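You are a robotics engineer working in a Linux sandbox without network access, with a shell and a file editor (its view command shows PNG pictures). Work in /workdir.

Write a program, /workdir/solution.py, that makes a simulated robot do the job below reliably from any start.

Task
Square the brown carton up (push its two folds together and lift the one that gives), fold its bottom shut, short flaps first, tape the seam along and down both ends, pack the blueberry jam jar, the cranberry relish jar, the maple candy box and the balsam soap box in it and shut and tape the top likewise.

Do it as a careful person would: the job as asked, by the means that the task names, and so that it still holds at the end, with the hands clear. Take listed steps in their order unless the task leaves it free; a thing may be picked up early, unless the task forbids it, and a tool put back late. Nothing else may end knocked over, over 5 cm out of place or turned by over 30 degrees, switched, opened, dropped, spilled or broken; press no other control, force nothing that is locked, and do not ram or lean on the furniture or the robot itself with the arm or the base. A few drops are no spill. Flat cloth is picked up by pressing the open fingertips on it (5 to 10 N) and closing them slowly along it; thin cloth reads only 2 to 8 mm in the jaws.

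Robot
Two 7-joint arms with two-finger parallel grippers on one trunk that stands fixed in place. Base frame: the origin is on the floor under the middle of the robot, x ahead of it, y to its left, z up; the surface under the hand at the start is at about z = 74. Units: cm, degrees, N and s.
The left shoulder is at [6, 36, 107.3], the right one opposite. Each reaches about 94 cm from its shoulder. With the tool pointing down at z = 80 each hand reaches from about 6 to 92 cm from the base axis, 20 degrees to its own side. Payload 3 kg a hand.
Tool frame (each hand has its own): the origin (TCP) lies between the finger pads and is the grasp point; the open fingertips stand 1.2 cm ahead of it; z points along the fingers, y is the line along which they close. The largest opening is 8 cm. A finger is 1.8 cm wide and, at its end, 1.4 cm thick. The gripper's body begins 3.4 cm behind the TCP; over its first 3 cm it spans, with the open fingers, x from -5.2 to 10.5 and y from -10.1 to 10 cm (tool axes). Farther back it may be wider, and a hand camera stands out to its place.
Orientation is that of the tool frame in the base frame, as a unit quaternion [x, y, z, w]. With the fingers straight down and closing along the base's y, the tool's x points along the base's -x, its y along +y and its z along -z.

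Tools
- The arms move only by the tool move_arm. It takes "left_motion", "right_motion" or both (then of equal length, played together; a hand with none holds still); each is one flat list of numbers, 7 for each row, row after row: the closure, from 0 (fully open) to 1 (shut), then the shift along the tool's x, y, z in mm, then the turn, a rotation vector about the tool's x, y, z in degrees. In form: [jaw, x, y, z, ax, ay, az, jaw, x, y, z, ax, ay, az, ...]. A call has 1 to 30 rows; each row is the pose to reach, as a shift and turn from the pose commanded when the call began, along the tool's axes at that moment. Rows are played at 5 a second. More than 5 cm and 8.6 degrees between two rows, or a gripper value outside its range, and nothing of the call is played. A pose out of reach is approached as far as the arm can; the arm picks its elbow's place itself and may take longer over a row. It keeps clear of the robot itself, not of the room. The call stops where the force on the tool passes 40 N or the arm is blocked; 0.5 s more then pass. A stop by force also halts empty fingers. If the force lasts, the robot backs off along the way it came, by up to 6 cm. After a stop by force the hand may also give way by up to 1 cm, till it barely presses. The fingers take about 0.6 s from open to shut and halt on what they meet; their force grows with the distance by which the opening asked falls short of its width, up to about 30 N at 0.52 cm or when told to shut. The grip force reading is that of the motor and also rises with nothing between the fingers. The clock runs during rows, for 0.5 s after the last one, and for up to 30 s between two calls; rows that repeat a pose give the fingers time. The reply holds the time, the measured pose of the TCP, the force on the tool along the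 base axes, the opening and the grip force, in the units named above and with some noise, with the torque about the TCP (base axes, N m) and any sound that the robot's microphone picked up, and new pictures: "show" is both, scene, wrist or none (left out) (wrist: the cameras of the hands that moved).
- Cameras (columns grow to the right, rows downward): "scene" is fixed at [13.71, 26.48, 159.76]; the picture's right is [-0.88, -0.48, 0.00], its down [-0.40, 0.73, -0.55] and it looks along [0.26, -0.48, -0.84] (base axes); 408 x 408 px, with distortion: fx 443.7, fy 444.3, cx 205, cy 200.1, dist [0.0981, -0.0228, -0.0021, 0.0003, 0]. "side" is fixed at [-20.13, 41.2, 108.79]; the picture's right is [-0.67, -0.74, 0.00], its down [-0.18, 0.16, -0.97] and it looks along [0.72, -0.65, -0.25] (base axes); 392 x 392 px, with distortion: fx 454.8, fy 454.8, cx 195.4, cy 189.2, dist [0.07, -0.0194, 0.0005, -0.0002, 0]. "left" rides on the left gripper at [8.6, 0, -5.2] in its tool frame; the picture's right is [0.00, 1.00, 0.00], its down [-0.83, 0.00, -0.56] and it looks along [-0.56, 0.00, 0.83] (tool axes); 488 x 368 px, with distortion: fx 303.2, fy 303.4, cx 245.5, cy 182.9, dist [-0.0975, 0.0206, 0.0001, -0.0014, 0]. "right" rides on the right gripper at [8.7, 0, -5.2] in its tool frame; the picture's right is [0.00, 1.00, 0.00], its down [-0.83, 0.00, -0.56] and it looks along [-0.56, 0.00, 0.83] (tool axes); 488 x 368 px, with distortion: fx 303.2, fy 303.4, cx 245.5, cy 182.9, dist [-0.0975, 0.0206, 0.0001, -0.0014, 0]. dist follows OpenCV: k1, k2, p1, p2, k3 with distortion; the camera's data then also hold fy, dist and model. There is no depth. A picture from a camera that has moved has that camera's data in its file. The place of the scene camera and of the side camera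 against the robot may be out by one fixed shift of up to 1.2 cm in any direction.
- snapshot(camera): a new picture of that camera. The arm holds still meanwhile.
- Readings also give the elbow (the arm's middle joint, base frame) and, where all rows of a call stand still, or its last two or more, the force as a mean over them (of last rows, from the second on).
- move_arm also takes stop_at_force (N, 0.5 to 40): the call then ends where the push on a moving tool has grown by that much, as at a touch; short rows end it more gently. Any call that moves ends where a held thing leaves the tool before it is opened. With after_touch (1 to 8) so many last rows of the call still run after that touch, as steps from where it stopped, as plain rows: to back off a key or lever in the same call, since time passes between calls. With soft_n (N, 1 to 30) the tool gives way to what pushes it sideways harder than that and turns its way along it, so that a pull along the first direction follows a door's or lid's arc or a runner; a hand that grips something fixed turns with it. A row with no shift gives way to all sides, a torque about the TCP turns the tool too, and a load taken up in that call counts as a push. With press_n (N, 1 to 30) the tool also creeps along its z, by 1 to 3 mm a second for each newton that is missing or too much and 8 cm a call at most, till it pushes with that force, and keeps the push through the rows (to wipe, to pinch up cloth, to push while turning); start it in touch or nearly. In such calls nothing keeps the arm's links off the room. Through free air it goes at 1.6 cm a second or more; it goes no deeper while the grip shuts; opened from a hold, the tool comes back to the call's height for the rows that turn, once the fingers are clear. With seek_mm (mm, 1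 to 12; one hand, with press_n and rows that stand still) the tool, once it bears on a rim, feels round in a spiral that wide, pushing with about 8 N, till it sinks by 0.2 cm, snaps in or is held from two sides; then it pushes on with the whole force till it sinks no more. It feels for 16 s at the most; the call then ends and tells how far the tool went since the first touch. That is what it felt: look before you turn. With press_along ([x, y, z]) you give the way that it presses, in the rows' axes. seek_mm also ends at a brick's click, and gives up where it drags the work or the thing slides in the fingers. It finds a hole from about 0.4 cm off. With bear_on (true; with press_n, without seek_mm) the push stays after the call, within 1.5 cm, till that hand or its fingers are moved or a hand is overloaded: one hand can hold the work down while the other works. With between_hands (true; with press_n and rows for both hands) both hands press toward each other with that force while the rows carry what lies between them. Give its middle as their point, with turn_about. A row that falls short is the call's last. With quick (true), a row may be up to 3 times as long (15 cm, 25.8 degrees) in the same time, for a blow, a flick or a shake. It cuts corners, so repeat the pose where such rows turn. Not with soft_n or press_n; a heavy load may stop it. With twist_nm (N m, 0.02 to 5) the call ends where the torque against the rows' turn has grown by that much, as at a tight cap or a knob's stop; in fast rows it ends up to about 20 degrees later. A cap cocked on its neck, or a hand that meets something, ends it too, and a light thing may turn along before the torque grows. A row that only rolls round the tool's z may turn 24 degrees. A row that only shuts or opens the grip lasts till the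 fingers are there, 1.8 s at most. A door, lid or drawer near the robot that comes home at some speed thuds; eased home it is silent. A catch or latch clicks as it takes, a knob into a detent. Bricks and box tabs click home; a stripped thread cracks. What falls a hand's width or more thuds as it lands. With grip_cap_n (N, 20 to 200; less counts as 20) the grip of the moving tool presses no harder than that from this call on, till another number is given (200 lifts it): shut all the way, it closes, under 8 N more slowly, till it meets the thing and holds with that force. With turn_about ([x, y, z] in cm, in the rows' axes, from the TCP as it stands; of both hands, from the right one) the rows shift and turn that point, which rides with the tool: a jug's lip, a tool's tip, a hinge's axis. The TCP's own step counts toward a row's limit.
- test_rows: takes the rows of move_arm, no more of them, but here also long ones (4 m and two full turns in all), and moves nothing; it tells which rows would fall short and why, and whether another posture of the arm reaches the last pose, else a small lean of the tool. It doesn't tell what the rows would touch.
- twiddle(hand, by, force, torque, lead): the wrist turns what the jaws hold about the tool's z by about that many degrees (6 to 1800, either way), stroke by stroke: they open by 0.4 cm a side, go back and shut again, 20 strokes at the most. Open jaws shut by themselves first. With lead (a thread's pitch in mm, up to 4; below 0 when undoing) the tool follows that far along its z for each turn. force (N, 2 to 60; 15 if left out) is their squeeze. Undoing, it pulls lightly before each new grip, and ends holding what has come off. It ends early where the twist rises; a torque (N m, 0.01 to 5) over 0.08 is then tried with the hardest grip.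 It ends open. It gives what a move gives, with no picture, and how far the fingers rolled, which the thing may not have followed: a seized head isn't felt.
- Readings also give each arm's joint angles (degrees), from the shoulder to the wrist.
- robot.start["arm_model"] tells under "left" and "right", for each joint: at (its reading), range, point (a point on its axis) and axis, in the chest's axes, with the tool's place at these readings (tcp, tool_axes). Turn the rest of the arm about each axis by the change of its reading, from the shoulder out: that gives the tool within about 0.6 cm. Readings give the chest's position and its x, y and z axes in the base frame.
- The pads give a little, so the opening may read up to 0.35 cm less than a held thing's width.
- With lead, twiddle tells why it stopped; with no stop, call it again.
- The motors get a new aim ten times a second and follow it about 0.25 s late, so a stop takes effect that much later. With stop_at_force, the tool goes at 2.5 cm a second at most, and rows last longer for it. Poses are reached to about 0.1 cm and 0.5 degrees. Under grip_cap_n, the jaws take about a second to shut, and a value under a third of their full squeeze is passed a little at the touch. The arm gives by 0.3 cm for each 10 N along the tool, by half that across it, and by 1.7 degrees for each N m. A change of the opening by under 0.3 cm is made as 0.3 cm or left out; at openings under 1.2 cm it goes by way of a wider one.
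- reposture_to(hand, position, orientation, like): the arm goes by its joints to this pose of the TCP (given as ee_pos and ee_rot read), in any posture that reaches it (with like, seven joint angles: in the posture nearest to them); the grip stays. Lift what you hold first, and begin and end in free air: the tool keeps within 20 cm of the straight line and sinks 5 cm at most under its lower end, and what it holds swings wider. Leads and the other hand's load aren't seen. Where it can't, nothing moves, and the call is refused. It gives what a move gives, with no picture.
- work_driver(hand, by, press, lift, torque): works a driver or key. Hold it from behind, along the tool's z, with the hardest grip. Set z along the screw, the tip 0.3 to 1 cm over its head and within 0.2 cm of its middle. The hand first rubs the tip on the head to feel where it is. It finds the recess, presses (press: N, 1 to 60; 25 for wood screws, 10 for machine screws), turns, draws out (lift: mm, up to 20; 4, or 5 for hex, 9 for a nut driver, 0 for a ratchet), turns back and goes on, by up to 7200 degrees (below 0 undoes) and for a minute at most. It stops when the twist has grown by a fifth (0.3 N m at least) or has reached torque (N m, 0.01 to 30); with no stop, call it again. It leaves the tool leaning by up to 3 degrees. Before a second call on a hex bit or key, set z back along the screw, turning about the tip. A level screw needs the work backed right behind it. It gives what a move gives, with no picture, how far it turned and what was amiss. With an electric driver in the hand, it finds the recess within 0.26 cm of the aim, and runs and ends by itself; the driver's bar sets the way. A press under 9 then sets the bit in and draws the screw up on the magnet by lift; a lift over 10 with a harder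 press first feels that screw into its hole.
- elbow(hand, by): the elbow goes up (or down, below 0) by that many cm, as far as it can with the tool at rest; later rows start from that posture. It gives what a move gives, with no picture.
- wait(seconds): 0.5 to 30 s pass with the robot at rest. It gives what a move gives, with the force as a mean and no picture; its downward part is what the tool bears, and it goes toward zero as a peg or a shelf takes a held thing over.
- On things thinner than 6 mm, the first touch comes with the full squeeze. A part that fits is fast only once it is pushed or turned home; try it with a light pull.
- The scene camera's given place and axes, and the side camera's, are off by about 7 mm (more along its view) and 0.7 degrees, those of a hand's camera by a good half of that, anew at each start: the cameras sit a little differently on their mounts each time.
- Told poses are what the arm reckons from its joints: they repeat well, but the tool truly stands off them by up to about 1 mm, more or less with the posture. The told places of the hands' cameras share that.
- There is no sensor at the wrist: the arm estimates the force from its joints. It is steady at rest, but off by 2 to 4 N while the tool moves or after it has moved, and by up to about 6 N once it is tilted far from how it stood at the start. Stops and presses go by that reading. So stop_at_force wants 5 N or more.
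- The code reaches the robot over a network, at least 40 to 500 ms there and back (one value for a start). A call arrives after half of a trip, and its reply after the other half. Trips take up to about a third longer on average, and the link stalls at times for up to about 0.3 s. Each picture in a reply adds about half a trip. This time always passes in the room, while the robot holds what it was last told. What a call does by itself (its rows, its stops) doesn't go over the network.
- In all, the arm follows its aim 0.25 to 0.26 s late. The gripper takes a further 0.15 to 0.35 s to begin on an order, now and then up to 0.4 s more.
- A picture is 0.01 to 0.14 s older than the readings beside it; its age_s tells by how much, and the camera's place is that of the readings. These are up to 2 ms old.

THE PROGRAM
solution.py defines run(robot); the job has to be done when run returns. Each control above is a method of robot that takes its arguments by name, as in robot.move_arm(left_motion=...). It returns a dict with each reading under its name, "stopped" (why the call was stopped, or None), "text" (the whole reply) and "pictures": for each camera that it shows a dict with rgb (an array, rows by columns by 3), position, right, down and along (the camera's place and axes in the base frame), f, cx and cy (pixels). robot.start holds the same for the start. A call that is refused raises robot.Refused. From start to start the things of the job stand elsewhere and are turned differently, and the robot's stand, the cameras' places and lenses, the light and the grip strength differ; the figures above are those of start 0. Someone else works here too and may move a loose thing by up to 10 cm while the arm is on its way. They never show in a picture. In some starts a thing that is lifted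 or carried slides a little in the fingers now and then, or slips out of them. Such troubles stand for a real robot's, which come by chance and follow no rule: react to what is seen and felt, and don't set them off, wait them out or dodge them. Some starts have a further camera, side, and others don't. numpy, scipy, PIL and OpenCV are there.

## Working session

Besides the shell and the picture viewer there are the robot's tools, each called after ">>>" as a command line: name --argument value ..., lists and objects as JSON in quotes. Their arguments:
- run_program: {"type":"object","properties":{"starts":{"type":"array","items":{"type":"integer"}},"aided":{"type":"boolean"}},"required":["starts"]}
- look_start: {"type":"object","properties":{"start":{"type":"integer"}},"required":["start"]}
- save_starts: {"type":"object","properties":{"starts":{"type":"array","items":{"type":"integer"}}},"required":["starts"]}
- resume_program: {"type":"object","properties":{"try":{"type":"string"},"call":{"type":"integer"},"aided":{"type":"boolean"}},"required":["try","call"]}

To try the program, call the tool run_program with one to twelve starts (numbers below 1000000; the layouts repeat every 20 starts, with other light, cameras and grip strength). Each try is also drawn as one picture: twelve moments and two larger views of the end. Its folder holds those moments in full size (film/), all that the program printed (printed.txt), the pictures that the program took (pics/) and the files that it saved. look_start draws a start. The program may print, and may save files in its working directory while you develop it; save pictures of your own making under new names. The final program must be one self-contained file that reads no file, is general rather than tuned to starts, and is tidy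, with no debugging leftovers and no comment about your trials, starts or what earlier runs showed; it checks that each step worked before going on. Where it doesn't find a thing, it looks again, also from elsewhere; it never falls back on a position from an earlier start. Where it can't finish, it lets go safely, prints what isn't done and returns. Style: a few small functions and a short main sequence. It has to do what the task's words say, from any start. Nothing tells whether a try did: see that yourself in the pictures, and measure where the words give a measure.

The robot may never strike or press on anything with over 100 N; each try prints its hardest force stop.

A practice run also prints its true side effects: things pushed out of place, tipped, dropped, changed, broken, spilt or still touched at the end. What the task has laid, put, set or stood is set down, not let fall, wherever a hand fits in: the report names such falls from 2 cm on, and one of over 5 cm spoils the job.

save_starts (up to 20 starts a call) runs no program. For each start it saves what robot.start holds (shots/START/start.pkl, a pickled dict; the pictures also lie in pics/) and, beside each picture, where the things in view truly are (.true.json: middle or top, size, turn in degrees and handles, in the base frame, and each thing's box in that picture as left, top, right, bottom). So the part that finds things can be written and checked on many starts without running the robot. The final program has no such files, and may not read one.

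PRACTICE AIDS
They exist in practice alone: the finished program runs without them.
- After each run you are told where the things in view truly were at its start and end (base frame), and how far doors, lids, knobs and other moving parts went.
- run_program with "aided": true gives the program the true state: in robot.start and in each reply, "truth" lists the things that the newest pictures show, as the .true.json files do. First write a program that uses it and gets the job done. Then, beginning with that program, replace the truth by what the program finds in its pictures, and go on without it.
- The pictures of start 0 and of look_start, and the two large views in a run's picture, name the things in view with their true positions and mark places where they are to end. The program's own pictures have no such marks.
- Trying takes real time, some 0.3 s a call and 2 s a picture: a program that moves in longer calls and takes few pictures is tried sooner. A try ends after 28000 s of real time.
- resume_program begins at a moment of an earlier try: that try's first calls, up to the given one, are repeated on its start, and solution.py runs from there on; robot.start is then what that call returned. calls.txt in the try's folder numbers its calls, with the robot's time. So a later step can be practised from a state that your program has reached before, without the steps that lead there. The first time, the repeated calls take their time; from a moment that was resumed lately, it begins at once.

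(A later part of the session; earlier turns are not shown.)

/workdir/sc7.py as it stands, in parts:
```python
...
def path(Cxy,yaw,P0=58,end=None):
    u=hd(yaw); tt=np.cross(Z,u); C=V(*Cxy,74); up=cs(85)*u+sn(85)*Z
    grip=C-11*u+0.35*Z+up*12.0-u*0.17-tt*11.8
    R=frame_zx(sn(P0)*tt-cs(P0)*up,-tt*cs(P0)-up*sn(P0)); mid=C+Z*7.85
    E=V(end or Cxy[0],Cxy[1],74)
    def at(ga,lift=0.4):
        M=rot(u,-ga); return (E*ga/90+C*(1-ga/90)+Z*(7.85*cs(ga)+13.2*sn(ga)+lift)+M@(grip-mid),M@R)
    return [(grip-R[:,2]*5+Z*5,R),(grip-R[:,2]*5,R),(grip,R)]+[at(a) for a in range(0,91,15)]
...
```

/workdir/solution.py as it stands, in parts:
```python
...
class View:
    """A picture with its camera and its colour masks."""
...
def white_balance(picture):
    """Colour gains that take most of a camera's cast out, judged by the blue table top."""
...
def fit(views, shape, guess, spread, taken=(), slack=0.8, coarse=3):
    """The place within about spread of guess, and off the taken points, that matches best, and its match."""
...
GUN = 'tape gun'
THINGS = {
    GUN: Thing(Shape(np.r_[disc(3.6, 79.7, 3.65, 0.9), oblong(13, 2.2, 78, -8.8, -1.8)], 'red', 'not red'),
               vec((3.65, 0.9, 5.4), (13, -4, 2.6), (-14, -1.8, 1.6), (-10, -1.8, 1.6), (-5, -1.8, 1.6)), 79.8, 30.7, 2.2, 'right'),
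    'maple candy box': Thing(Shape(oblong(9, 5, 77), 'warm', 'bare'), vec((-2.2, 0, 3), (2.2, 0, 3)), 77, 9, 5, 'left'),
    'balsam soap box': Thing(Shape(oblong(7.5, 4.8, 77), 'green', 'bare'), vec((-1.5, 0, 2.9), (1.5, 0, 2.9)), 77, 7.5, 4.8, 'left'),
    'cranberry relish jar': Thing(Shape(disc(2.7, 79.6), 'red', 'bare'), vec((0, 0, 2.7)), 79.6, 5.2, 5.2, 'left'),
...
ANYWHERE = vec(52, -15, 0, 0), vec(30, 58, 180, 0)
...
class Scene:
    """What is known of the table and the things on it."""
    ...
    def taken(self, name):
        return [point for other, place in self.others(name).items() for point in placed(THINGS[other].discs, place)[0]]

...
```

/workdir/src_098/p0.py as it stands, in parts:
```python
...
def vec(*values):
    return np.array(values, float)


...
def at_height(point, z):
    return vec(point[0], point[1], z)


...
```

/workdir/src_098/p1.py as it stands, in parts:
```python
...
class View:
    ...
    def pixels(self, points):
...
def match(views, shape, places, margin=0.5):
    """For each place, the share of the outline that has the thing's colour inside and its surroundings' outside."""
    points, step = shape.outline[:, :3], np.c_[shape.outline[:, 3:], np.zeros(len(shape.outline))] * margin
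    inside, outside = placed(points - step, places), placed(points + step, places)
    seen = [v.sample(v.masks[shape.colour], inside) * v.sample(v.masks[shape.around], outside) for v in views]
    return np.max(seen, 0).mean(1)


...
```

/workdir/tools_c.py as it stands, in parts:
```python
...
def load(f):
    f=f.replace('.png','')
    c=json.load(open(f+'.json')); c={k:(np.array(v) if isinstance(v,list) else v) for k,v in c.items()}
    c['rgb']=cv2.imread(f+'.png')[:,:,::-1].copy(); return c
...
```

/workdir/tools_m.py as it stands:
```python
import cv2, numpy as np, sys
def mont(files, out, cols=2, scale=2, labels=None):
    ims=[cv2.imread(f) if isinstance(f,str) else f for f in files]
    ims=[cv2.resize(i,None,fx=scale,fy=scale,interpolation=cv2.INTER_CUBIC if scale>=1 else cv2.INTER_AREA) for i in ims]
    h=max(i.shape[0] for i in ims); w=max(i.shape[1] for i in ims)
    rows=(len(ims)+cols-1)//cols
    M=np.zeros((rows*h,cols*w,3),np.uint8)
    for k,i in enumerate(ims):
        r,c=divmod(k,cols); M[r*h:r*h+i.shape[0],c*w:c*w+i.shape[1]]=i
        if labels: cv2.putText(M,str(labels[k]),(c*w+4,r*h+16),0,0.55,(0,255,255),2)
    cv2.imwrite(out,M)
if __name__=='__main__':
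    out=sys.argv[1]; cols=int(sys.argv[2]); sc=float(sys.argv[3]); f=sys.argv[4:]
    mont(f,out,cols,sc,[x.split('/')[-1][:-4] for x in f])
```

View /workdir/tmp/a.png

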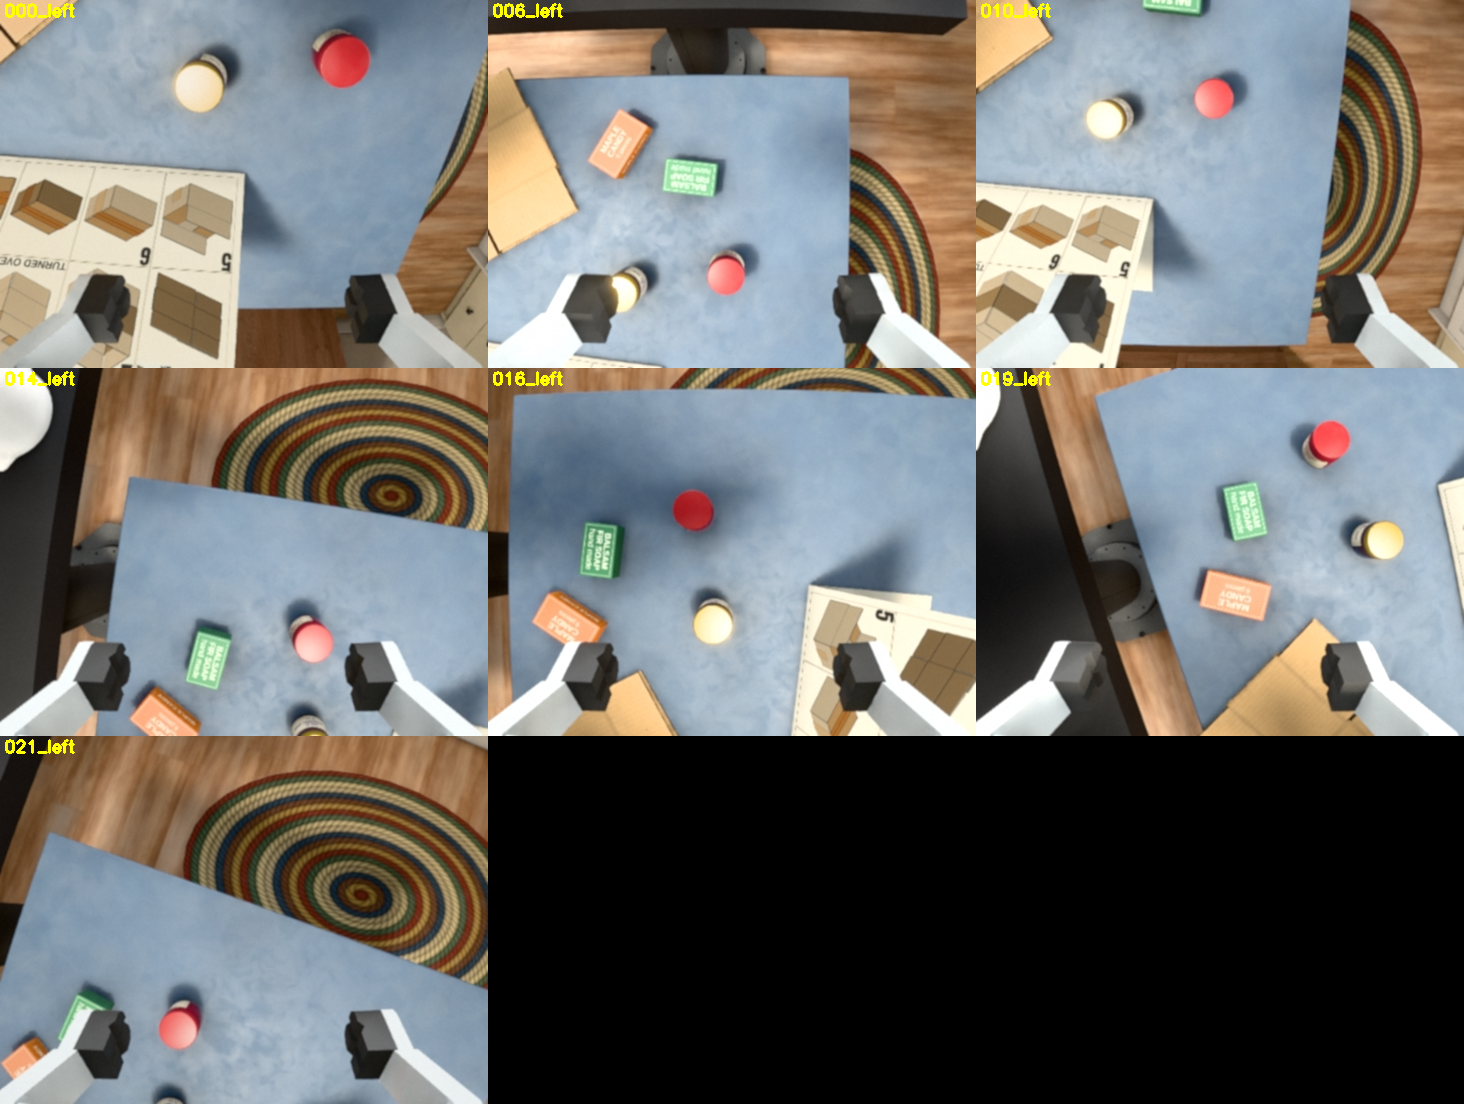

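```bash
cd /workdir; cat tmp/ov.py | head -40; cat > tmp/r413.py <<'E'
import sys, json; sys.path.insert(0,'/workdir')
from solution import *
from PIL import Image
d='/workdir/runs/098_start413/pics/'
def pic(n):
    p=json.load(open(d+n+'.json')); p['rgb']=np.array(Image.open(d+n+'.png').convert('RGB')); return p
print(json.load(open(d+'006_left.json')))
g={'left':white_balance(pic('006_left')),'right':white_balance(pic('007_right'))}
def V(n): return View(pic(n),g[n.split('_')[1]],np.zeros(3))
views=[V(n) for n in ('006_left','007_right','010_left','011_right')]
sc=Scene()
for name in THINGS:
    pl,s=fit(views,THINGS[name].shape,*ANYWHERE,sc.taken(name),slack=1.2)
    print(name,pl.round(1),s)
    if s>0.6: sc.places[name]=pl
for n in ('014_left','016_left','019_left','021_left'):
    print(n, fit([V(n)],THINGS[name].shape,*ANYWHERE,sc.taken(name),slack=1.2))
E
python3 tmp/r413.py
```

```text
import sys; sys.path.insert(0,'/workdir')
import os; os.chdir('/workdir/tmp')
from solution import *
from tools_c import load
def getview(run,n,hand='right'):
    d=pickle.loads(zlib.decompress(base64.b64decode(open(sorted(__import__('glob').glob(f'/workdir/runs/{run}/keep_*.txt'))[0]).read())))
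    c=load(f'/workdir/runs/{run}/pics/{n}_{hand}'); return View(c,d['gains'][hand],d['offset'][hand]),c
def draw(v,c,shape,place,k=2):
    im=cv2.resize(c['rgb'][:,:,::-1].copy(),None,fx=k,fy=k)
    m=cv2.resize(v.masks[shape.colour],None,fx=k,fy=k)>0.5
    im[m^ndimage.binary_erosion(m)]=(255,0,255)
    for p in v.pixels(placed(shape.outline[:,:3],place))[0]: cv2.circle(im,(int(p[0]*k+k/2),int(p[1]*k+k/2)),2,(0,255,0),-1)
    return im
if __name__=='__main__':
    out=[]
    for run,n,g in (('050_start71',327,vec(43.9,-20.5,-107,0)),('050_start64',310,vec(43,-23.3,-105,0))):
        v,c=getview(run,n); p,s=fit([v],SPREAD,g,vec(12,12,30,0)); print(p,s); out.append(draw(v,c,SPREAD,p))
    cv2.imwrite('/workdir/tmp/a.png',np.hstack(out))
{'position': [44.11, 9.99, 120.12], 'right': [-0.0045, 1.0, -0.0008], 'down': [1.0, 0.0045, 0.0034], 'along': [0.0034, -0.0008, -1.0], 'f': 303.2, 'cx': 245.5, 'cy': 182.9, 'fy': 303.4, 'dist': [-0.0975, 0.0206, 0.0001, -0.0014, 0], 'model': 'radial', 'age_s': 0.027}
tape gun [ 46.7 -63.8  19.6   0. ] 0.91398555
maple candy box [ 38.6  -6.8 146.6   0. ] 0.9221279
balsam soap box [ 43.5   3.7 -95.7   0. ] 0.99947786
cranberry relish jar [ 57.1   9.  -67.7   0. ] 1.0
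blueberry jam jar [ 61.3 -45.  119.8   0. ] 0.56928533
014_left (array([ 26.84892313,  12.56206461, -81.67161334,   0.        ]), np.float32(0.5475023))
016_left (array([ 59.6359834 ,  -5.49957711, -87.78782172,   0.        ]), np.float32(0.46256685))
019_left (array([ 58.45607709,  -5.77506859, 101.67290281,   0.        ]), np.float32(0.57351977))
021_left (array([ 58.18218345,  30.35677766, -82.18312579,   0.        ]), np.float32(0.42527446))
```

```bash
cd /workdir; cat >> tmp/r413.py <<'E'
out=[]
print(g)
for n in ('010_left','016_left','019_left'):
    v=V(n); c=v.pixels(vec(59.5,-5.6,79.6)[None,None])[0,0].astype(int)
    sl=(slice(c[1]-40,c[1]+40),slice(c[0]-40,c[0]+40))
    rgb=pic(n)['rgb'][sl]
    row=[rgb]+[np.repeat((v.masks[k][sl]*255).astype(np.uint8)[...,None],3,2) for k in ('warm','bare','table')]
    out.append(cv2.resize(np.hstack(row),None,fx=4,fy=4,interpolation=cv2.INTER_NEAREST))
Image.fromarray(np.vstack(out)).save('/workdir/tmp/a.png')
E
python3 tmp/r413.py | tail -1
```

```text
{'left': array([0.94854634, 1.        , 1.05839532]), 'right': array([0.94659927, 1.        , 1.06183975])}
```

View /workdir/tmp/a.png

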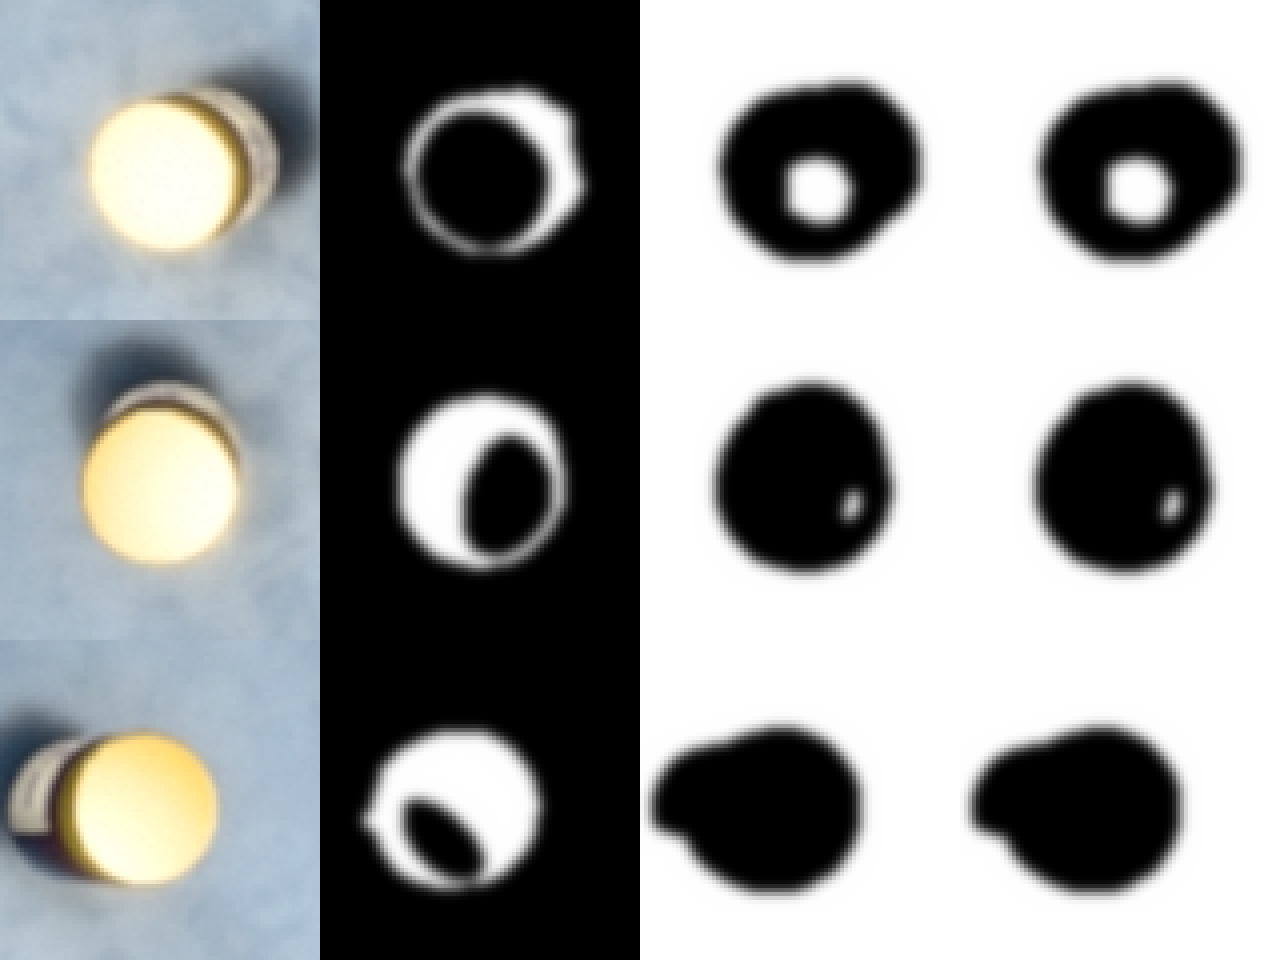

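```bash
cd /workdir; tail -22 runs/098_start406/calls.txt; ls runs/098_start406/pics | grep png | tail -8; ls runs/098_start410/pics | grep png | tr '\n' ' '; tail -30 runs/098_start410/calls.txt | tr '\n' ';'; ls shots; python3 - <<'E'
import json,glob
for f in glob.glob('/workdir/shots/10/pics/*.true.json'):
    d=json.load(open(f))
    for t in (d if isinstance(d,list) else d.get('things',d)):
        if 'gun' in str(t)[:60]: print(f,str(t)[:200])
E
```

```text
297 779.3 s move_arm
298 779.7 s snapshot
299 781.2 s move_arm
300 784.0 s reposture_to
301 787.4 s move_arm
302 787.8 s snapshot
303 791.7 s move_arm
304 792.1 s snapshot
305 796.2 s move_arm
306 799.9 s move_arm
307 801.4 s move_arm
308 803.9 s move_arm
309 805.9 s wait
310 807.5 s move_arm
311 808.9 s move_arm
312 810.8 s wait
313 818.5 s move_arm
314 822.0 s move_arm
315 825.9 s move_arm
316 827.4 s move_arm
317 831.7 s reposture_to
318 833.3 s reposture_to
313_left.png
315_left.png
328_right.png
332_left.png
334_left.png
348_right.png
353_left.png
355_left.png
000_left.png 000_right.png 000_scene.png 000_side.png 006_left.png 007_right.png 009_left.png 010_right.png 013_right.png 015_right.png 018_left.png 020_left.png 025_left.png 027_left.png 030_left.png 032_left.png 037_right.png 040_right.png 056_left.png 058_left.png 068_left.png 070_left.png 072_left.png 085_left.png 087_left.png 102_right.png 115_left.png 117_left.png 119_left.png 121_left.png 126_right.png 144_right.png 159_right.png 170_right.png 183_right.png 195_right.png 198_right.png 201_right.png 206_right.png 210_right.png 236_right.png 239_right.png 241_right.png 243_right.png 245_right.png 265_right.png 281_right.png 285_left.png 287_left.png 300_right.png 305_left.png 307_left.png 321_right.png 325_left.png 327_left.png 341_right.png 345_left.png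 347_left.png 360_right.png 376_right.png 388_right.png 392_right.png 394_right.png 399_right.png 402_right.png 427_right.png 429_right.png 431_right.png 433_right.png 435_right.png 437_right.png 362 843.4 s move_arm;363 845.2 s move_arm;364 848.4 s move_arm;365 854.6 s move_arm;366 857.4 s move_arm;367 858.8 s move_arm;368 860.9 s move_arm;369 864.0 s move_arm;370 866.3 s move_arm;371 867.5 s move_arm;372 870.3 s reposture_to;373 872.0 s reposture_to;374 874.1 s move_arm;375 874.2 s snapshot;376 875.5 s move_arm;377 875.6 s snapshot;378 878.2 s move_arm;379 878.3 s snapshot;380 881.0 s move_arm;381 881.0 s snapshot;382 883.6 s move_arm;383 883.7 s snapshot;384 885.1 s move_arm;385 885.2 s snapshot;386 886.7 s move_arm;387 889.2 s reposture_to;388 892.1 s move_arm;389 892.9 s move_arm;390 894.1 s reposture_to;391 895.3 s reposture_to;0
1
10
11
12
13
14
15
16
17
18
19
2
3
4
5
6
7
8
9
```

View /workdir/runs/098_start410/film.png

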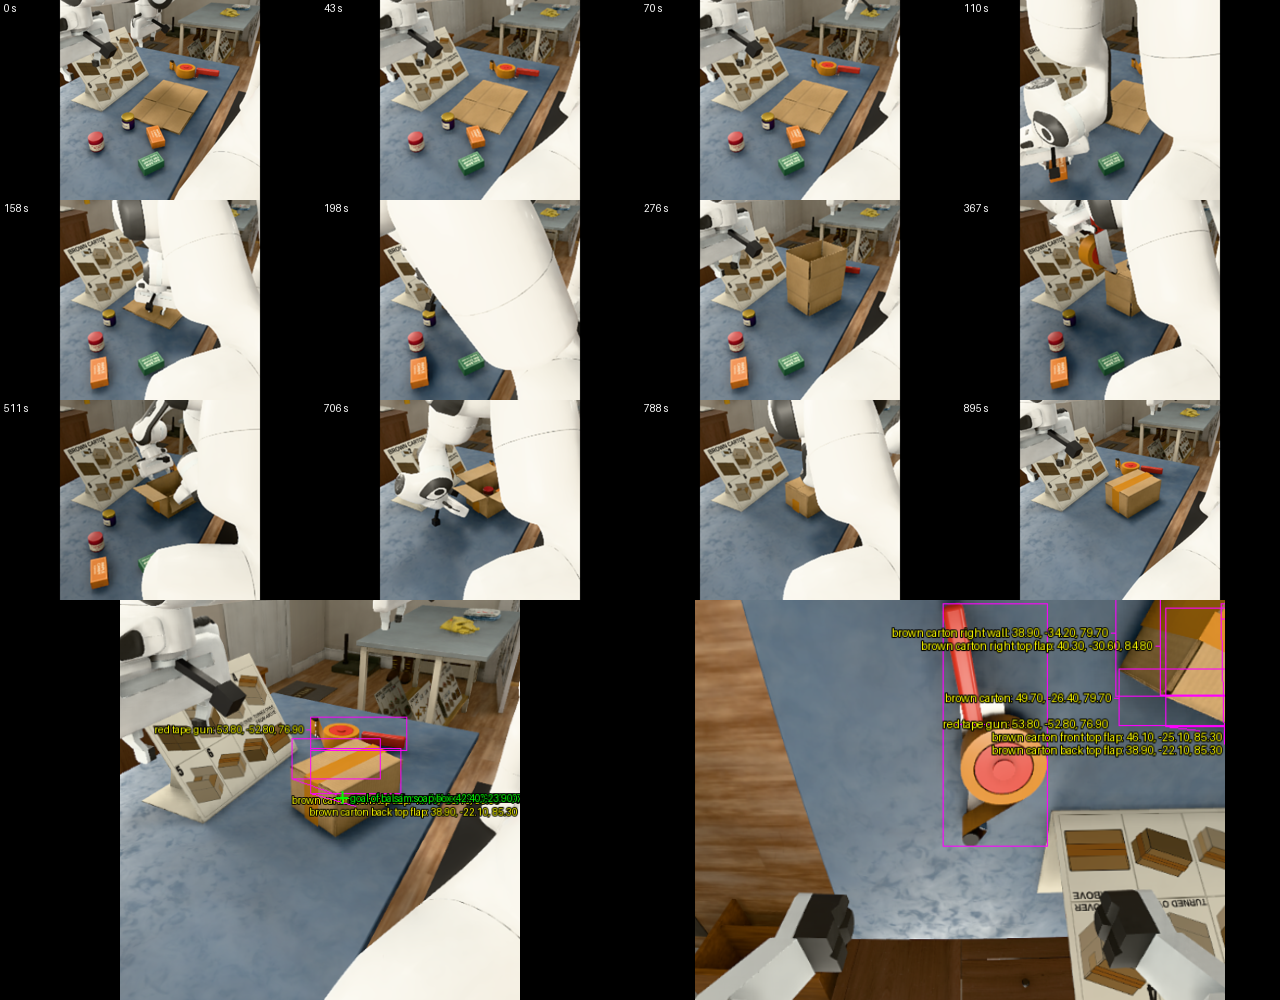

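```bash
cd /workdir; cat > tmp/pv.py <<'E'
import sys, json, glob; sys.path.insert(0,'/workdir')
from solution import *
from PIL import Image
def pic(run,n):
    d=f'/workdir/runs/{run}/pics/'
    p=json.load(open(d+n+'.json')); p['rgb']=np.array(Image.open(d+n+'.png').convert('RGB')); return p
def names(run,hand): return [f.split('/')[-1][:-4] for f in sorted(glob.glob(f'/workdir/runs/{run}/pics/*_{hand}.png')) if '000_' not in f]
_g={}
def V(run,n):
    h=n.split('_')[1]
    if (run,h) not in _g: _g[run,h]=white_balance(pic(run,names(run,h)[0]))
    return View(pic(run,n),_g[run,h],np.zeros(3))
E
python3 - <<'E'
import sys; sys.path.insert(0,'/workdir/tmp')
from pv import *
r='098_start410'
for n in names(r,'right'):
    p,s=fit([V(r,n)],THINGS[GUN].shape,vec(48,-52,10,0),vec(15,15,40,0))
    if s>0.45: print(n,p.round(1),round(float(s),2))
E
python3 tools_m.py tmp/a.png 3 1 runs/098_start410/pics/{392,427,429,433,435,437}_right.png
```

```text
007_right [ 44.6 -54.   11.    0. ] 0.9
013_right [ 44.8 -54.3  10.6   0. ] 1.0
015_right [ 44.6 -54.7  10.7   0. ] 1.0
037_right [ 44.8 -54.5  10.2   0. ] 0.95
040_right [ 44.4 -53.2  16.4   0. ] 0.5
126_right [ 45.2 -56.6   0.5   0. ] 0.49
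144_right [ 45.3 -56.8   2.4   0. ] 0.48
159_right [ 45.5 -57.3  12.9   0. ] 0.81
170_right [ 45.4 -57.4  13.    0. ] 0.68
183_right [ 45.4 -57.3  12.6   0. ] 0.79
195_right [ 45.4 -57.5  12.8   0. ] 0.67
198_right [ 45.3 -58.2  10.7   0. ] 0.86
236_right [ 45.2 -53.7  11.9   0. ] 0.68
239_right [ 45.3 -53.5   3.5   0. ] 0.67
243_right [ 45.  -53.9  10.7   0. ] 0.98
245_right [ 45.2 -53.7  12.2   0. ] 0.69
265_right [ 45.2 -53.7  12.    0. ] 0.69
281_right [ 45.  -53.7  12.    0. ] 0.78
300_right [ 45.2 -53.9  12.1   0. ] 0.82
321_right [ 45.2 -53.7  12.3   0. ] 0.78
341_right [ 45.2 -53.9  12.    0. ] 0.83
360_right [ 45.2 -53.7  12.2   0. ] 0.8
376_right [ 45.2 -53.6  12.1   0. ] 0.74
388_right [ 45.1 -53.9  12.3   0. ] 0.83
392_right [ 45.1 -54.5  10.    0. ] 0.98
394_right [ 44.7 -53.4  14.8   0. ] 0.46
433_right [ 54.  -52.3  11.5   0. ] 0.67
435_right [ 54.  -52.7  10.9   0. ] 1.0
437_right [ 54.2 -52.8  10.7   0. ] 1.0
```

View /workdir/tmp/a.png

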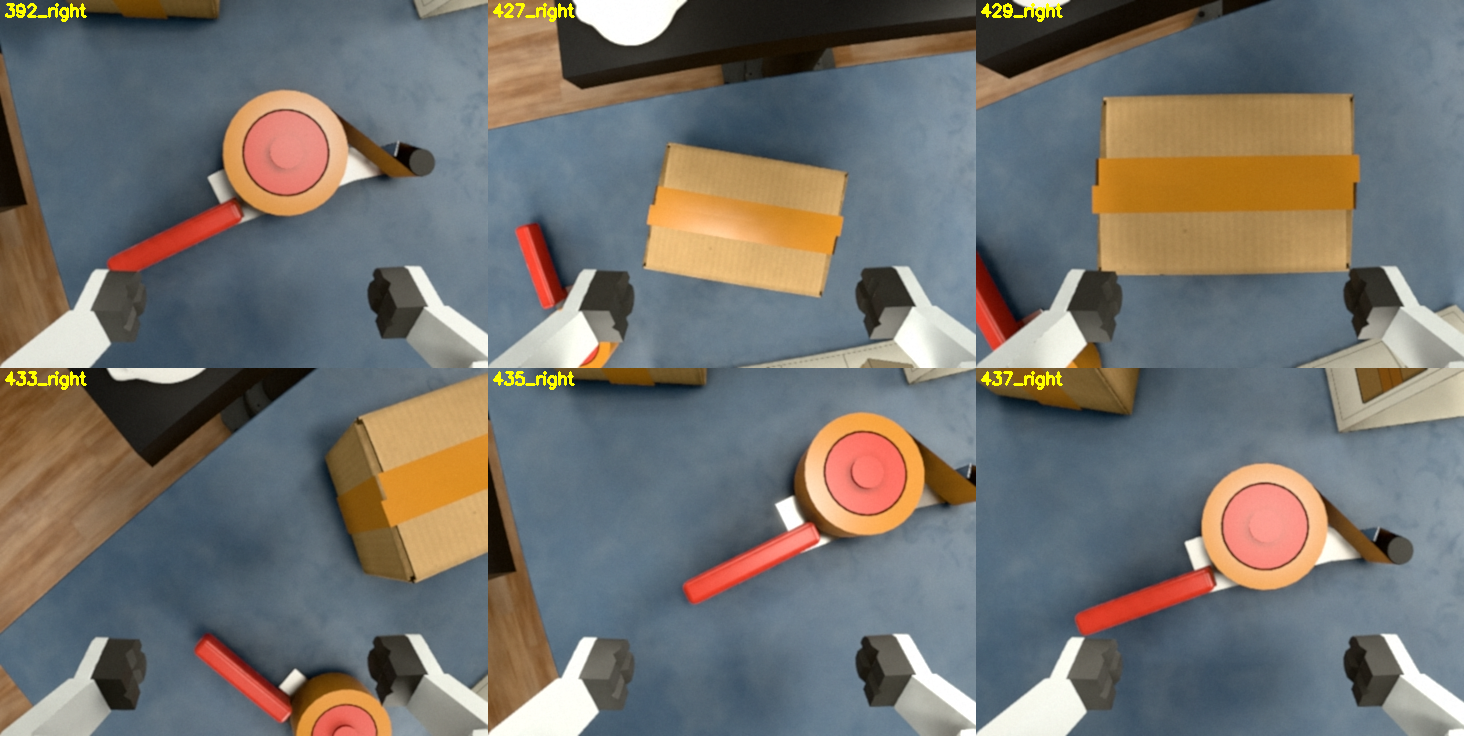

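```bash
cd /workdir; python3 - <<'E'
import sys; sys.path.insert(0,'/workdir/tmp')
from pv import *
r='098_start410'
def ground(v,px,z):
    d=v.axes@np.r_[(vec(*px)-v.middle)/v.focal,1]; return v.eye+d*(z-v.eye[2])/d[2]
print(ground(V(r,'427_right'),(38,227),78), ground(V(r,'392_right'),(110,266),78), ground(V(r,'437_right'),(102,258),78))
E
cat kin.py | head -80
```

```text
[ 39.73081732 -54.48371968  78.        ] [ 30.76351416 -58.52400732  78.        ] [ 39.87582212 -57.41130966  78.        ]
import numpy as np, pickle
from scipy.spatial.transform import Rotation as Rot
exec(open('/workdir/lib0.py').read())
def skew(a): return np.array([[0,-a[2],a[1]],[a[2],0,-a[0]],[-a[1],a[0],0]])
class Arm:
    def __init__(s,start,h):
        m=start['arm_model'][h]; s.h=h
        s.at=np.array(m['at']); s.ax=np.array([unit(a) for a in m['axis']]); s.pt=np.array(m['point'])+np.array(start['chest position'])
        s.rng=np.array(m['range']); s.tcp=np.array(m['tcp'])+np.array(start['chest position']); s.T=np.array(m['tool_axes']).T
        s.K=[skew(a) for a in s.ax]; s.K2=[k@k for k in s.K]
    def fk(s,q):
        R=np.eye(3); p=np.zeros(3); A=np.zeros((7,3)); P=np.zeros((7,3)); d=np.radians(q-s.at); sn=np.sin(d); cs=1-np.cos(d)
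        for i in range(7):
            A[i]=R@s.ax[i]; P[i]=R@s.pt[i]+p
            R=R@(np.eye(3)+sn[i]*s.K[i]+cs[i]*s.K2[i]); p=P[i]-R@s.pt[i]
        return R@s.tcp+p,R@s.T,A,P
    def ik(s,p,R,q,n=60,mid=0.0):
        q=np.array(q,float); c=s.rng.mean(1); w=(s.rng[:,1]-s.rng[:,0])/2
        for it in range(n):
            p0,R0,A,P=s.fk(q); M=R@R0.T
            e=np.r_[p-p0,20*Rot.from_matrix(M).as_rotvec()]
            ok=np.linalg.norm(e)<0.05
            if ok and (not mid or it>n//2): break
            J=np.vstack([np.cross(A,p0-P).T,20*A.T]); Ji=J.T@np.linalg.inv(J@J.T+0.5*np.eye(6))
            dq=Ji@e
            if mid and it<=n//2:
                x=(q-c)/w; g=-mid*x**7*3; dq+=g-np.linalg.pinv(J)@(J@g)
            m=np.abs(dq).max(); dq*=min(1,0.3/max(m,1e-9))
            q=np.clip(q+np.degrees(dq),s.rng[:,0],s.rng[:,1])
        return q,np.linalg.norm(e)
    def margin(s,q): return np.minimum(q-s.rng[:,0],s.rng[:,1]-q).min()
    def sols(s,p,R,n=30,seed=0):
        rg=np.random.default_rng(seed); out=[]
        for i in range(n):
            q0=s.rng[:,0]+(0.1+0.8*rg.random(7))*(s.rng[:,1]-s.rng[:,0]); q0[0]*=0.5;q0[2]*=0.6
            q,e=s.ik(p,R,q0,60,0.3)
            if e<0.1 and not any(np.abs(q-o).max()<25 for o in out): out.append(q)
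        return sorted(out,key=lambda q:-s.margin(q))
    def track(s,path,q,mid=0.0):
        Q=[]
        for p,R in path:
            q,e=s.ik(p,R,q,12,mid)
            if e>0.3: return Q,False
            Q.append(q)
        return Q,True
S=pickle.load(open('/workdir/shots/14/start.pkl','rb')); AR={h:Arm(S,h) for h in('left','right')}
```

```bash
cd /workdir
python3 - <<'E'
import json,glob
d=json.load(open(glob.glob('/workdir/shots/13/pics/*scene*.true.json')[0])); print(str(d)[:600])
E
ls -d runs/*/ | wc -l; for d in runs/*/; do ls $d/pics 2>/dev/null | grep -q "00[5-8]_left.png" && echo -n "$(basename $d) "; done; nproc
```

```text
{'time_s': 0.0, 'things': [{'name': 'brown carton', 'centre': [41.9, -29.7, 74.2], 'size': [22.0, 11.1, 0.4], 'yaw': -62.0, 'tilt': 0, 'foot_top_z': [74.0, 74.3], 'box': [201, 268, 255, 281]}, {'name': 'blueberry jam jar', 'centre': [59.5, -5.6, 76.8], 'size': [5.2, 5.2, 5.6], 'yaw': -173.0, 'tilt': 0, 'foot_top_z': [74.0, 79.6], 'box': [87, 232, 116, 267]}, {'name': 'brown carton inside', 'top': [37.5, -32.1, 81.8], 'size': [20.8, 13.8], 'yaw': -62.0}, {'name': 'cranberry relish jar', 'centre': [56.8, 9.3, 76.8], 'size': [5.2, 5.2, 5.6], 'yaw': -96.0, 'tilt': 0, 'foot_top_z': [74.0, 79.6], 'b
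203
071_start104 071_start111 071_start113 071_start125 071_start127 071_start129 071_start136 071_start142 075_start200 075_start203 075_start208 075_start209 075_start211 075_start216 075_start217 075_start226 079_start226 079_start301 079_start302 079_start305 079_start307 079_start310 079_start312 079_start313 081_start120 081_start226 081_start304 081_start312 081_start313 081_start314 081_start315 081_start319 087_start120 087_start226 087_start304 087_start319 087_start320 087_start323 087_start328 087_start331 090_start226 090_start319 090_start400 090_start401 090_start402 090_start403 090_start404 090_start405 092_start501 092_start502 092_start504 092_start507 092_start509 092_start511 092_start514 092_start519 093_start501 093_start504 093_start506 093_start507 093_start509 093_start514 093_start519 098_start406 098_start407 098_start408 098_start409 098_start410 098_start411 098_start412 098_start413 2
```

```bash
cd /workdir; cat > tmp/g1.py <<'E'
import sys, os; sys.path.insert(0,'/workdir/tmp')
from pv import *
def truth(k):
    T={}
    for f in glob.glob(f'/workdir/shots/{k%20}/pics/*.true.json'):
        for t in json.load(open(f))['things']:
            if 'centre' in t: T[t['name'].replace('red ','')]=vec(*t['centre'][:2],t.get('yaw',0),0)
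    return T
def runs():
    seen={}
    for d in sorted(os.listdir('/workdir/runs')):
        if glob.glob(f'/workdir/runs/{d}/pics/00[5-8]_left.png'): seen[int(d.split('start')[1])]=d
    return seen
if __name__=='__main__':
    rows=[]
    for k,r in runs().items():
        T=truth(k)
        for n in names(r,'left')[:9]:
            v=V(r,n)
            for name in list(THINGS)[1:]:
                c=v.pixels(at_height(T[name],THINGS[name].top)[None,None])[0,0]
                if not(50<c[0]<438 and 45<c[1]<235) or v.eye[2]<103: continue
                pl=T[name]+np.c_[np.array([(x,y) for x in np.arange(-1,1.1,.2) for y in np.arange(-1,1.1,.2)]),np.zeros((121,2))]
                s=match([v],THINGS[name].shape,pl,1.2 if v.eye[2]>110 else 0.8).max()
                rows.append((float(s),r,n,name,c.astype(int)))
    rows.sort(key=lambda a:a[0]); print(len(rows))
    out=[]
    for s,r,n,name,c in [x for x in rows if x[0]<0.72][:70]:
        im=np.ascontiguousarray(cv2.resize(pic(r,n)['rgb'][c[1]-45:c[1]+45,c[0]-45:c[0]+45],(140,140)))
        cv2.putText(im,f'{r[9:]} {n[:3]} {name[:3]} {s:.2f}',(1,10),0,0.38,(0,0,0)); out.append(im)
    out+= [out[0]*0]*(-len(out)%10)
    Image.fromarray(np.vstack([np.hstack(out[i:i+10]) for i in range(0,len(out),10)])).save('/workdir/tmp/a.png')
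    for name in list(THINGS)[1:]: print(name,np.quantile([x[0] for x in rows if x[3]==name],[0.02,0.05,0.1,0.25,0.5]).round(2))
E
python3 tmp/g1.py
```

```text
919
maple candy box [0.23 0.7  0.74 1.   1.  ]
balsam soap box [0.45 0.65 0.78 0.98 1.  ]
cranberry relish jar [0.17 0.76 0.8  0.96 1.  ]
blueberry jam jar [0.   0.51 0.81 0.94 1.  ]
```

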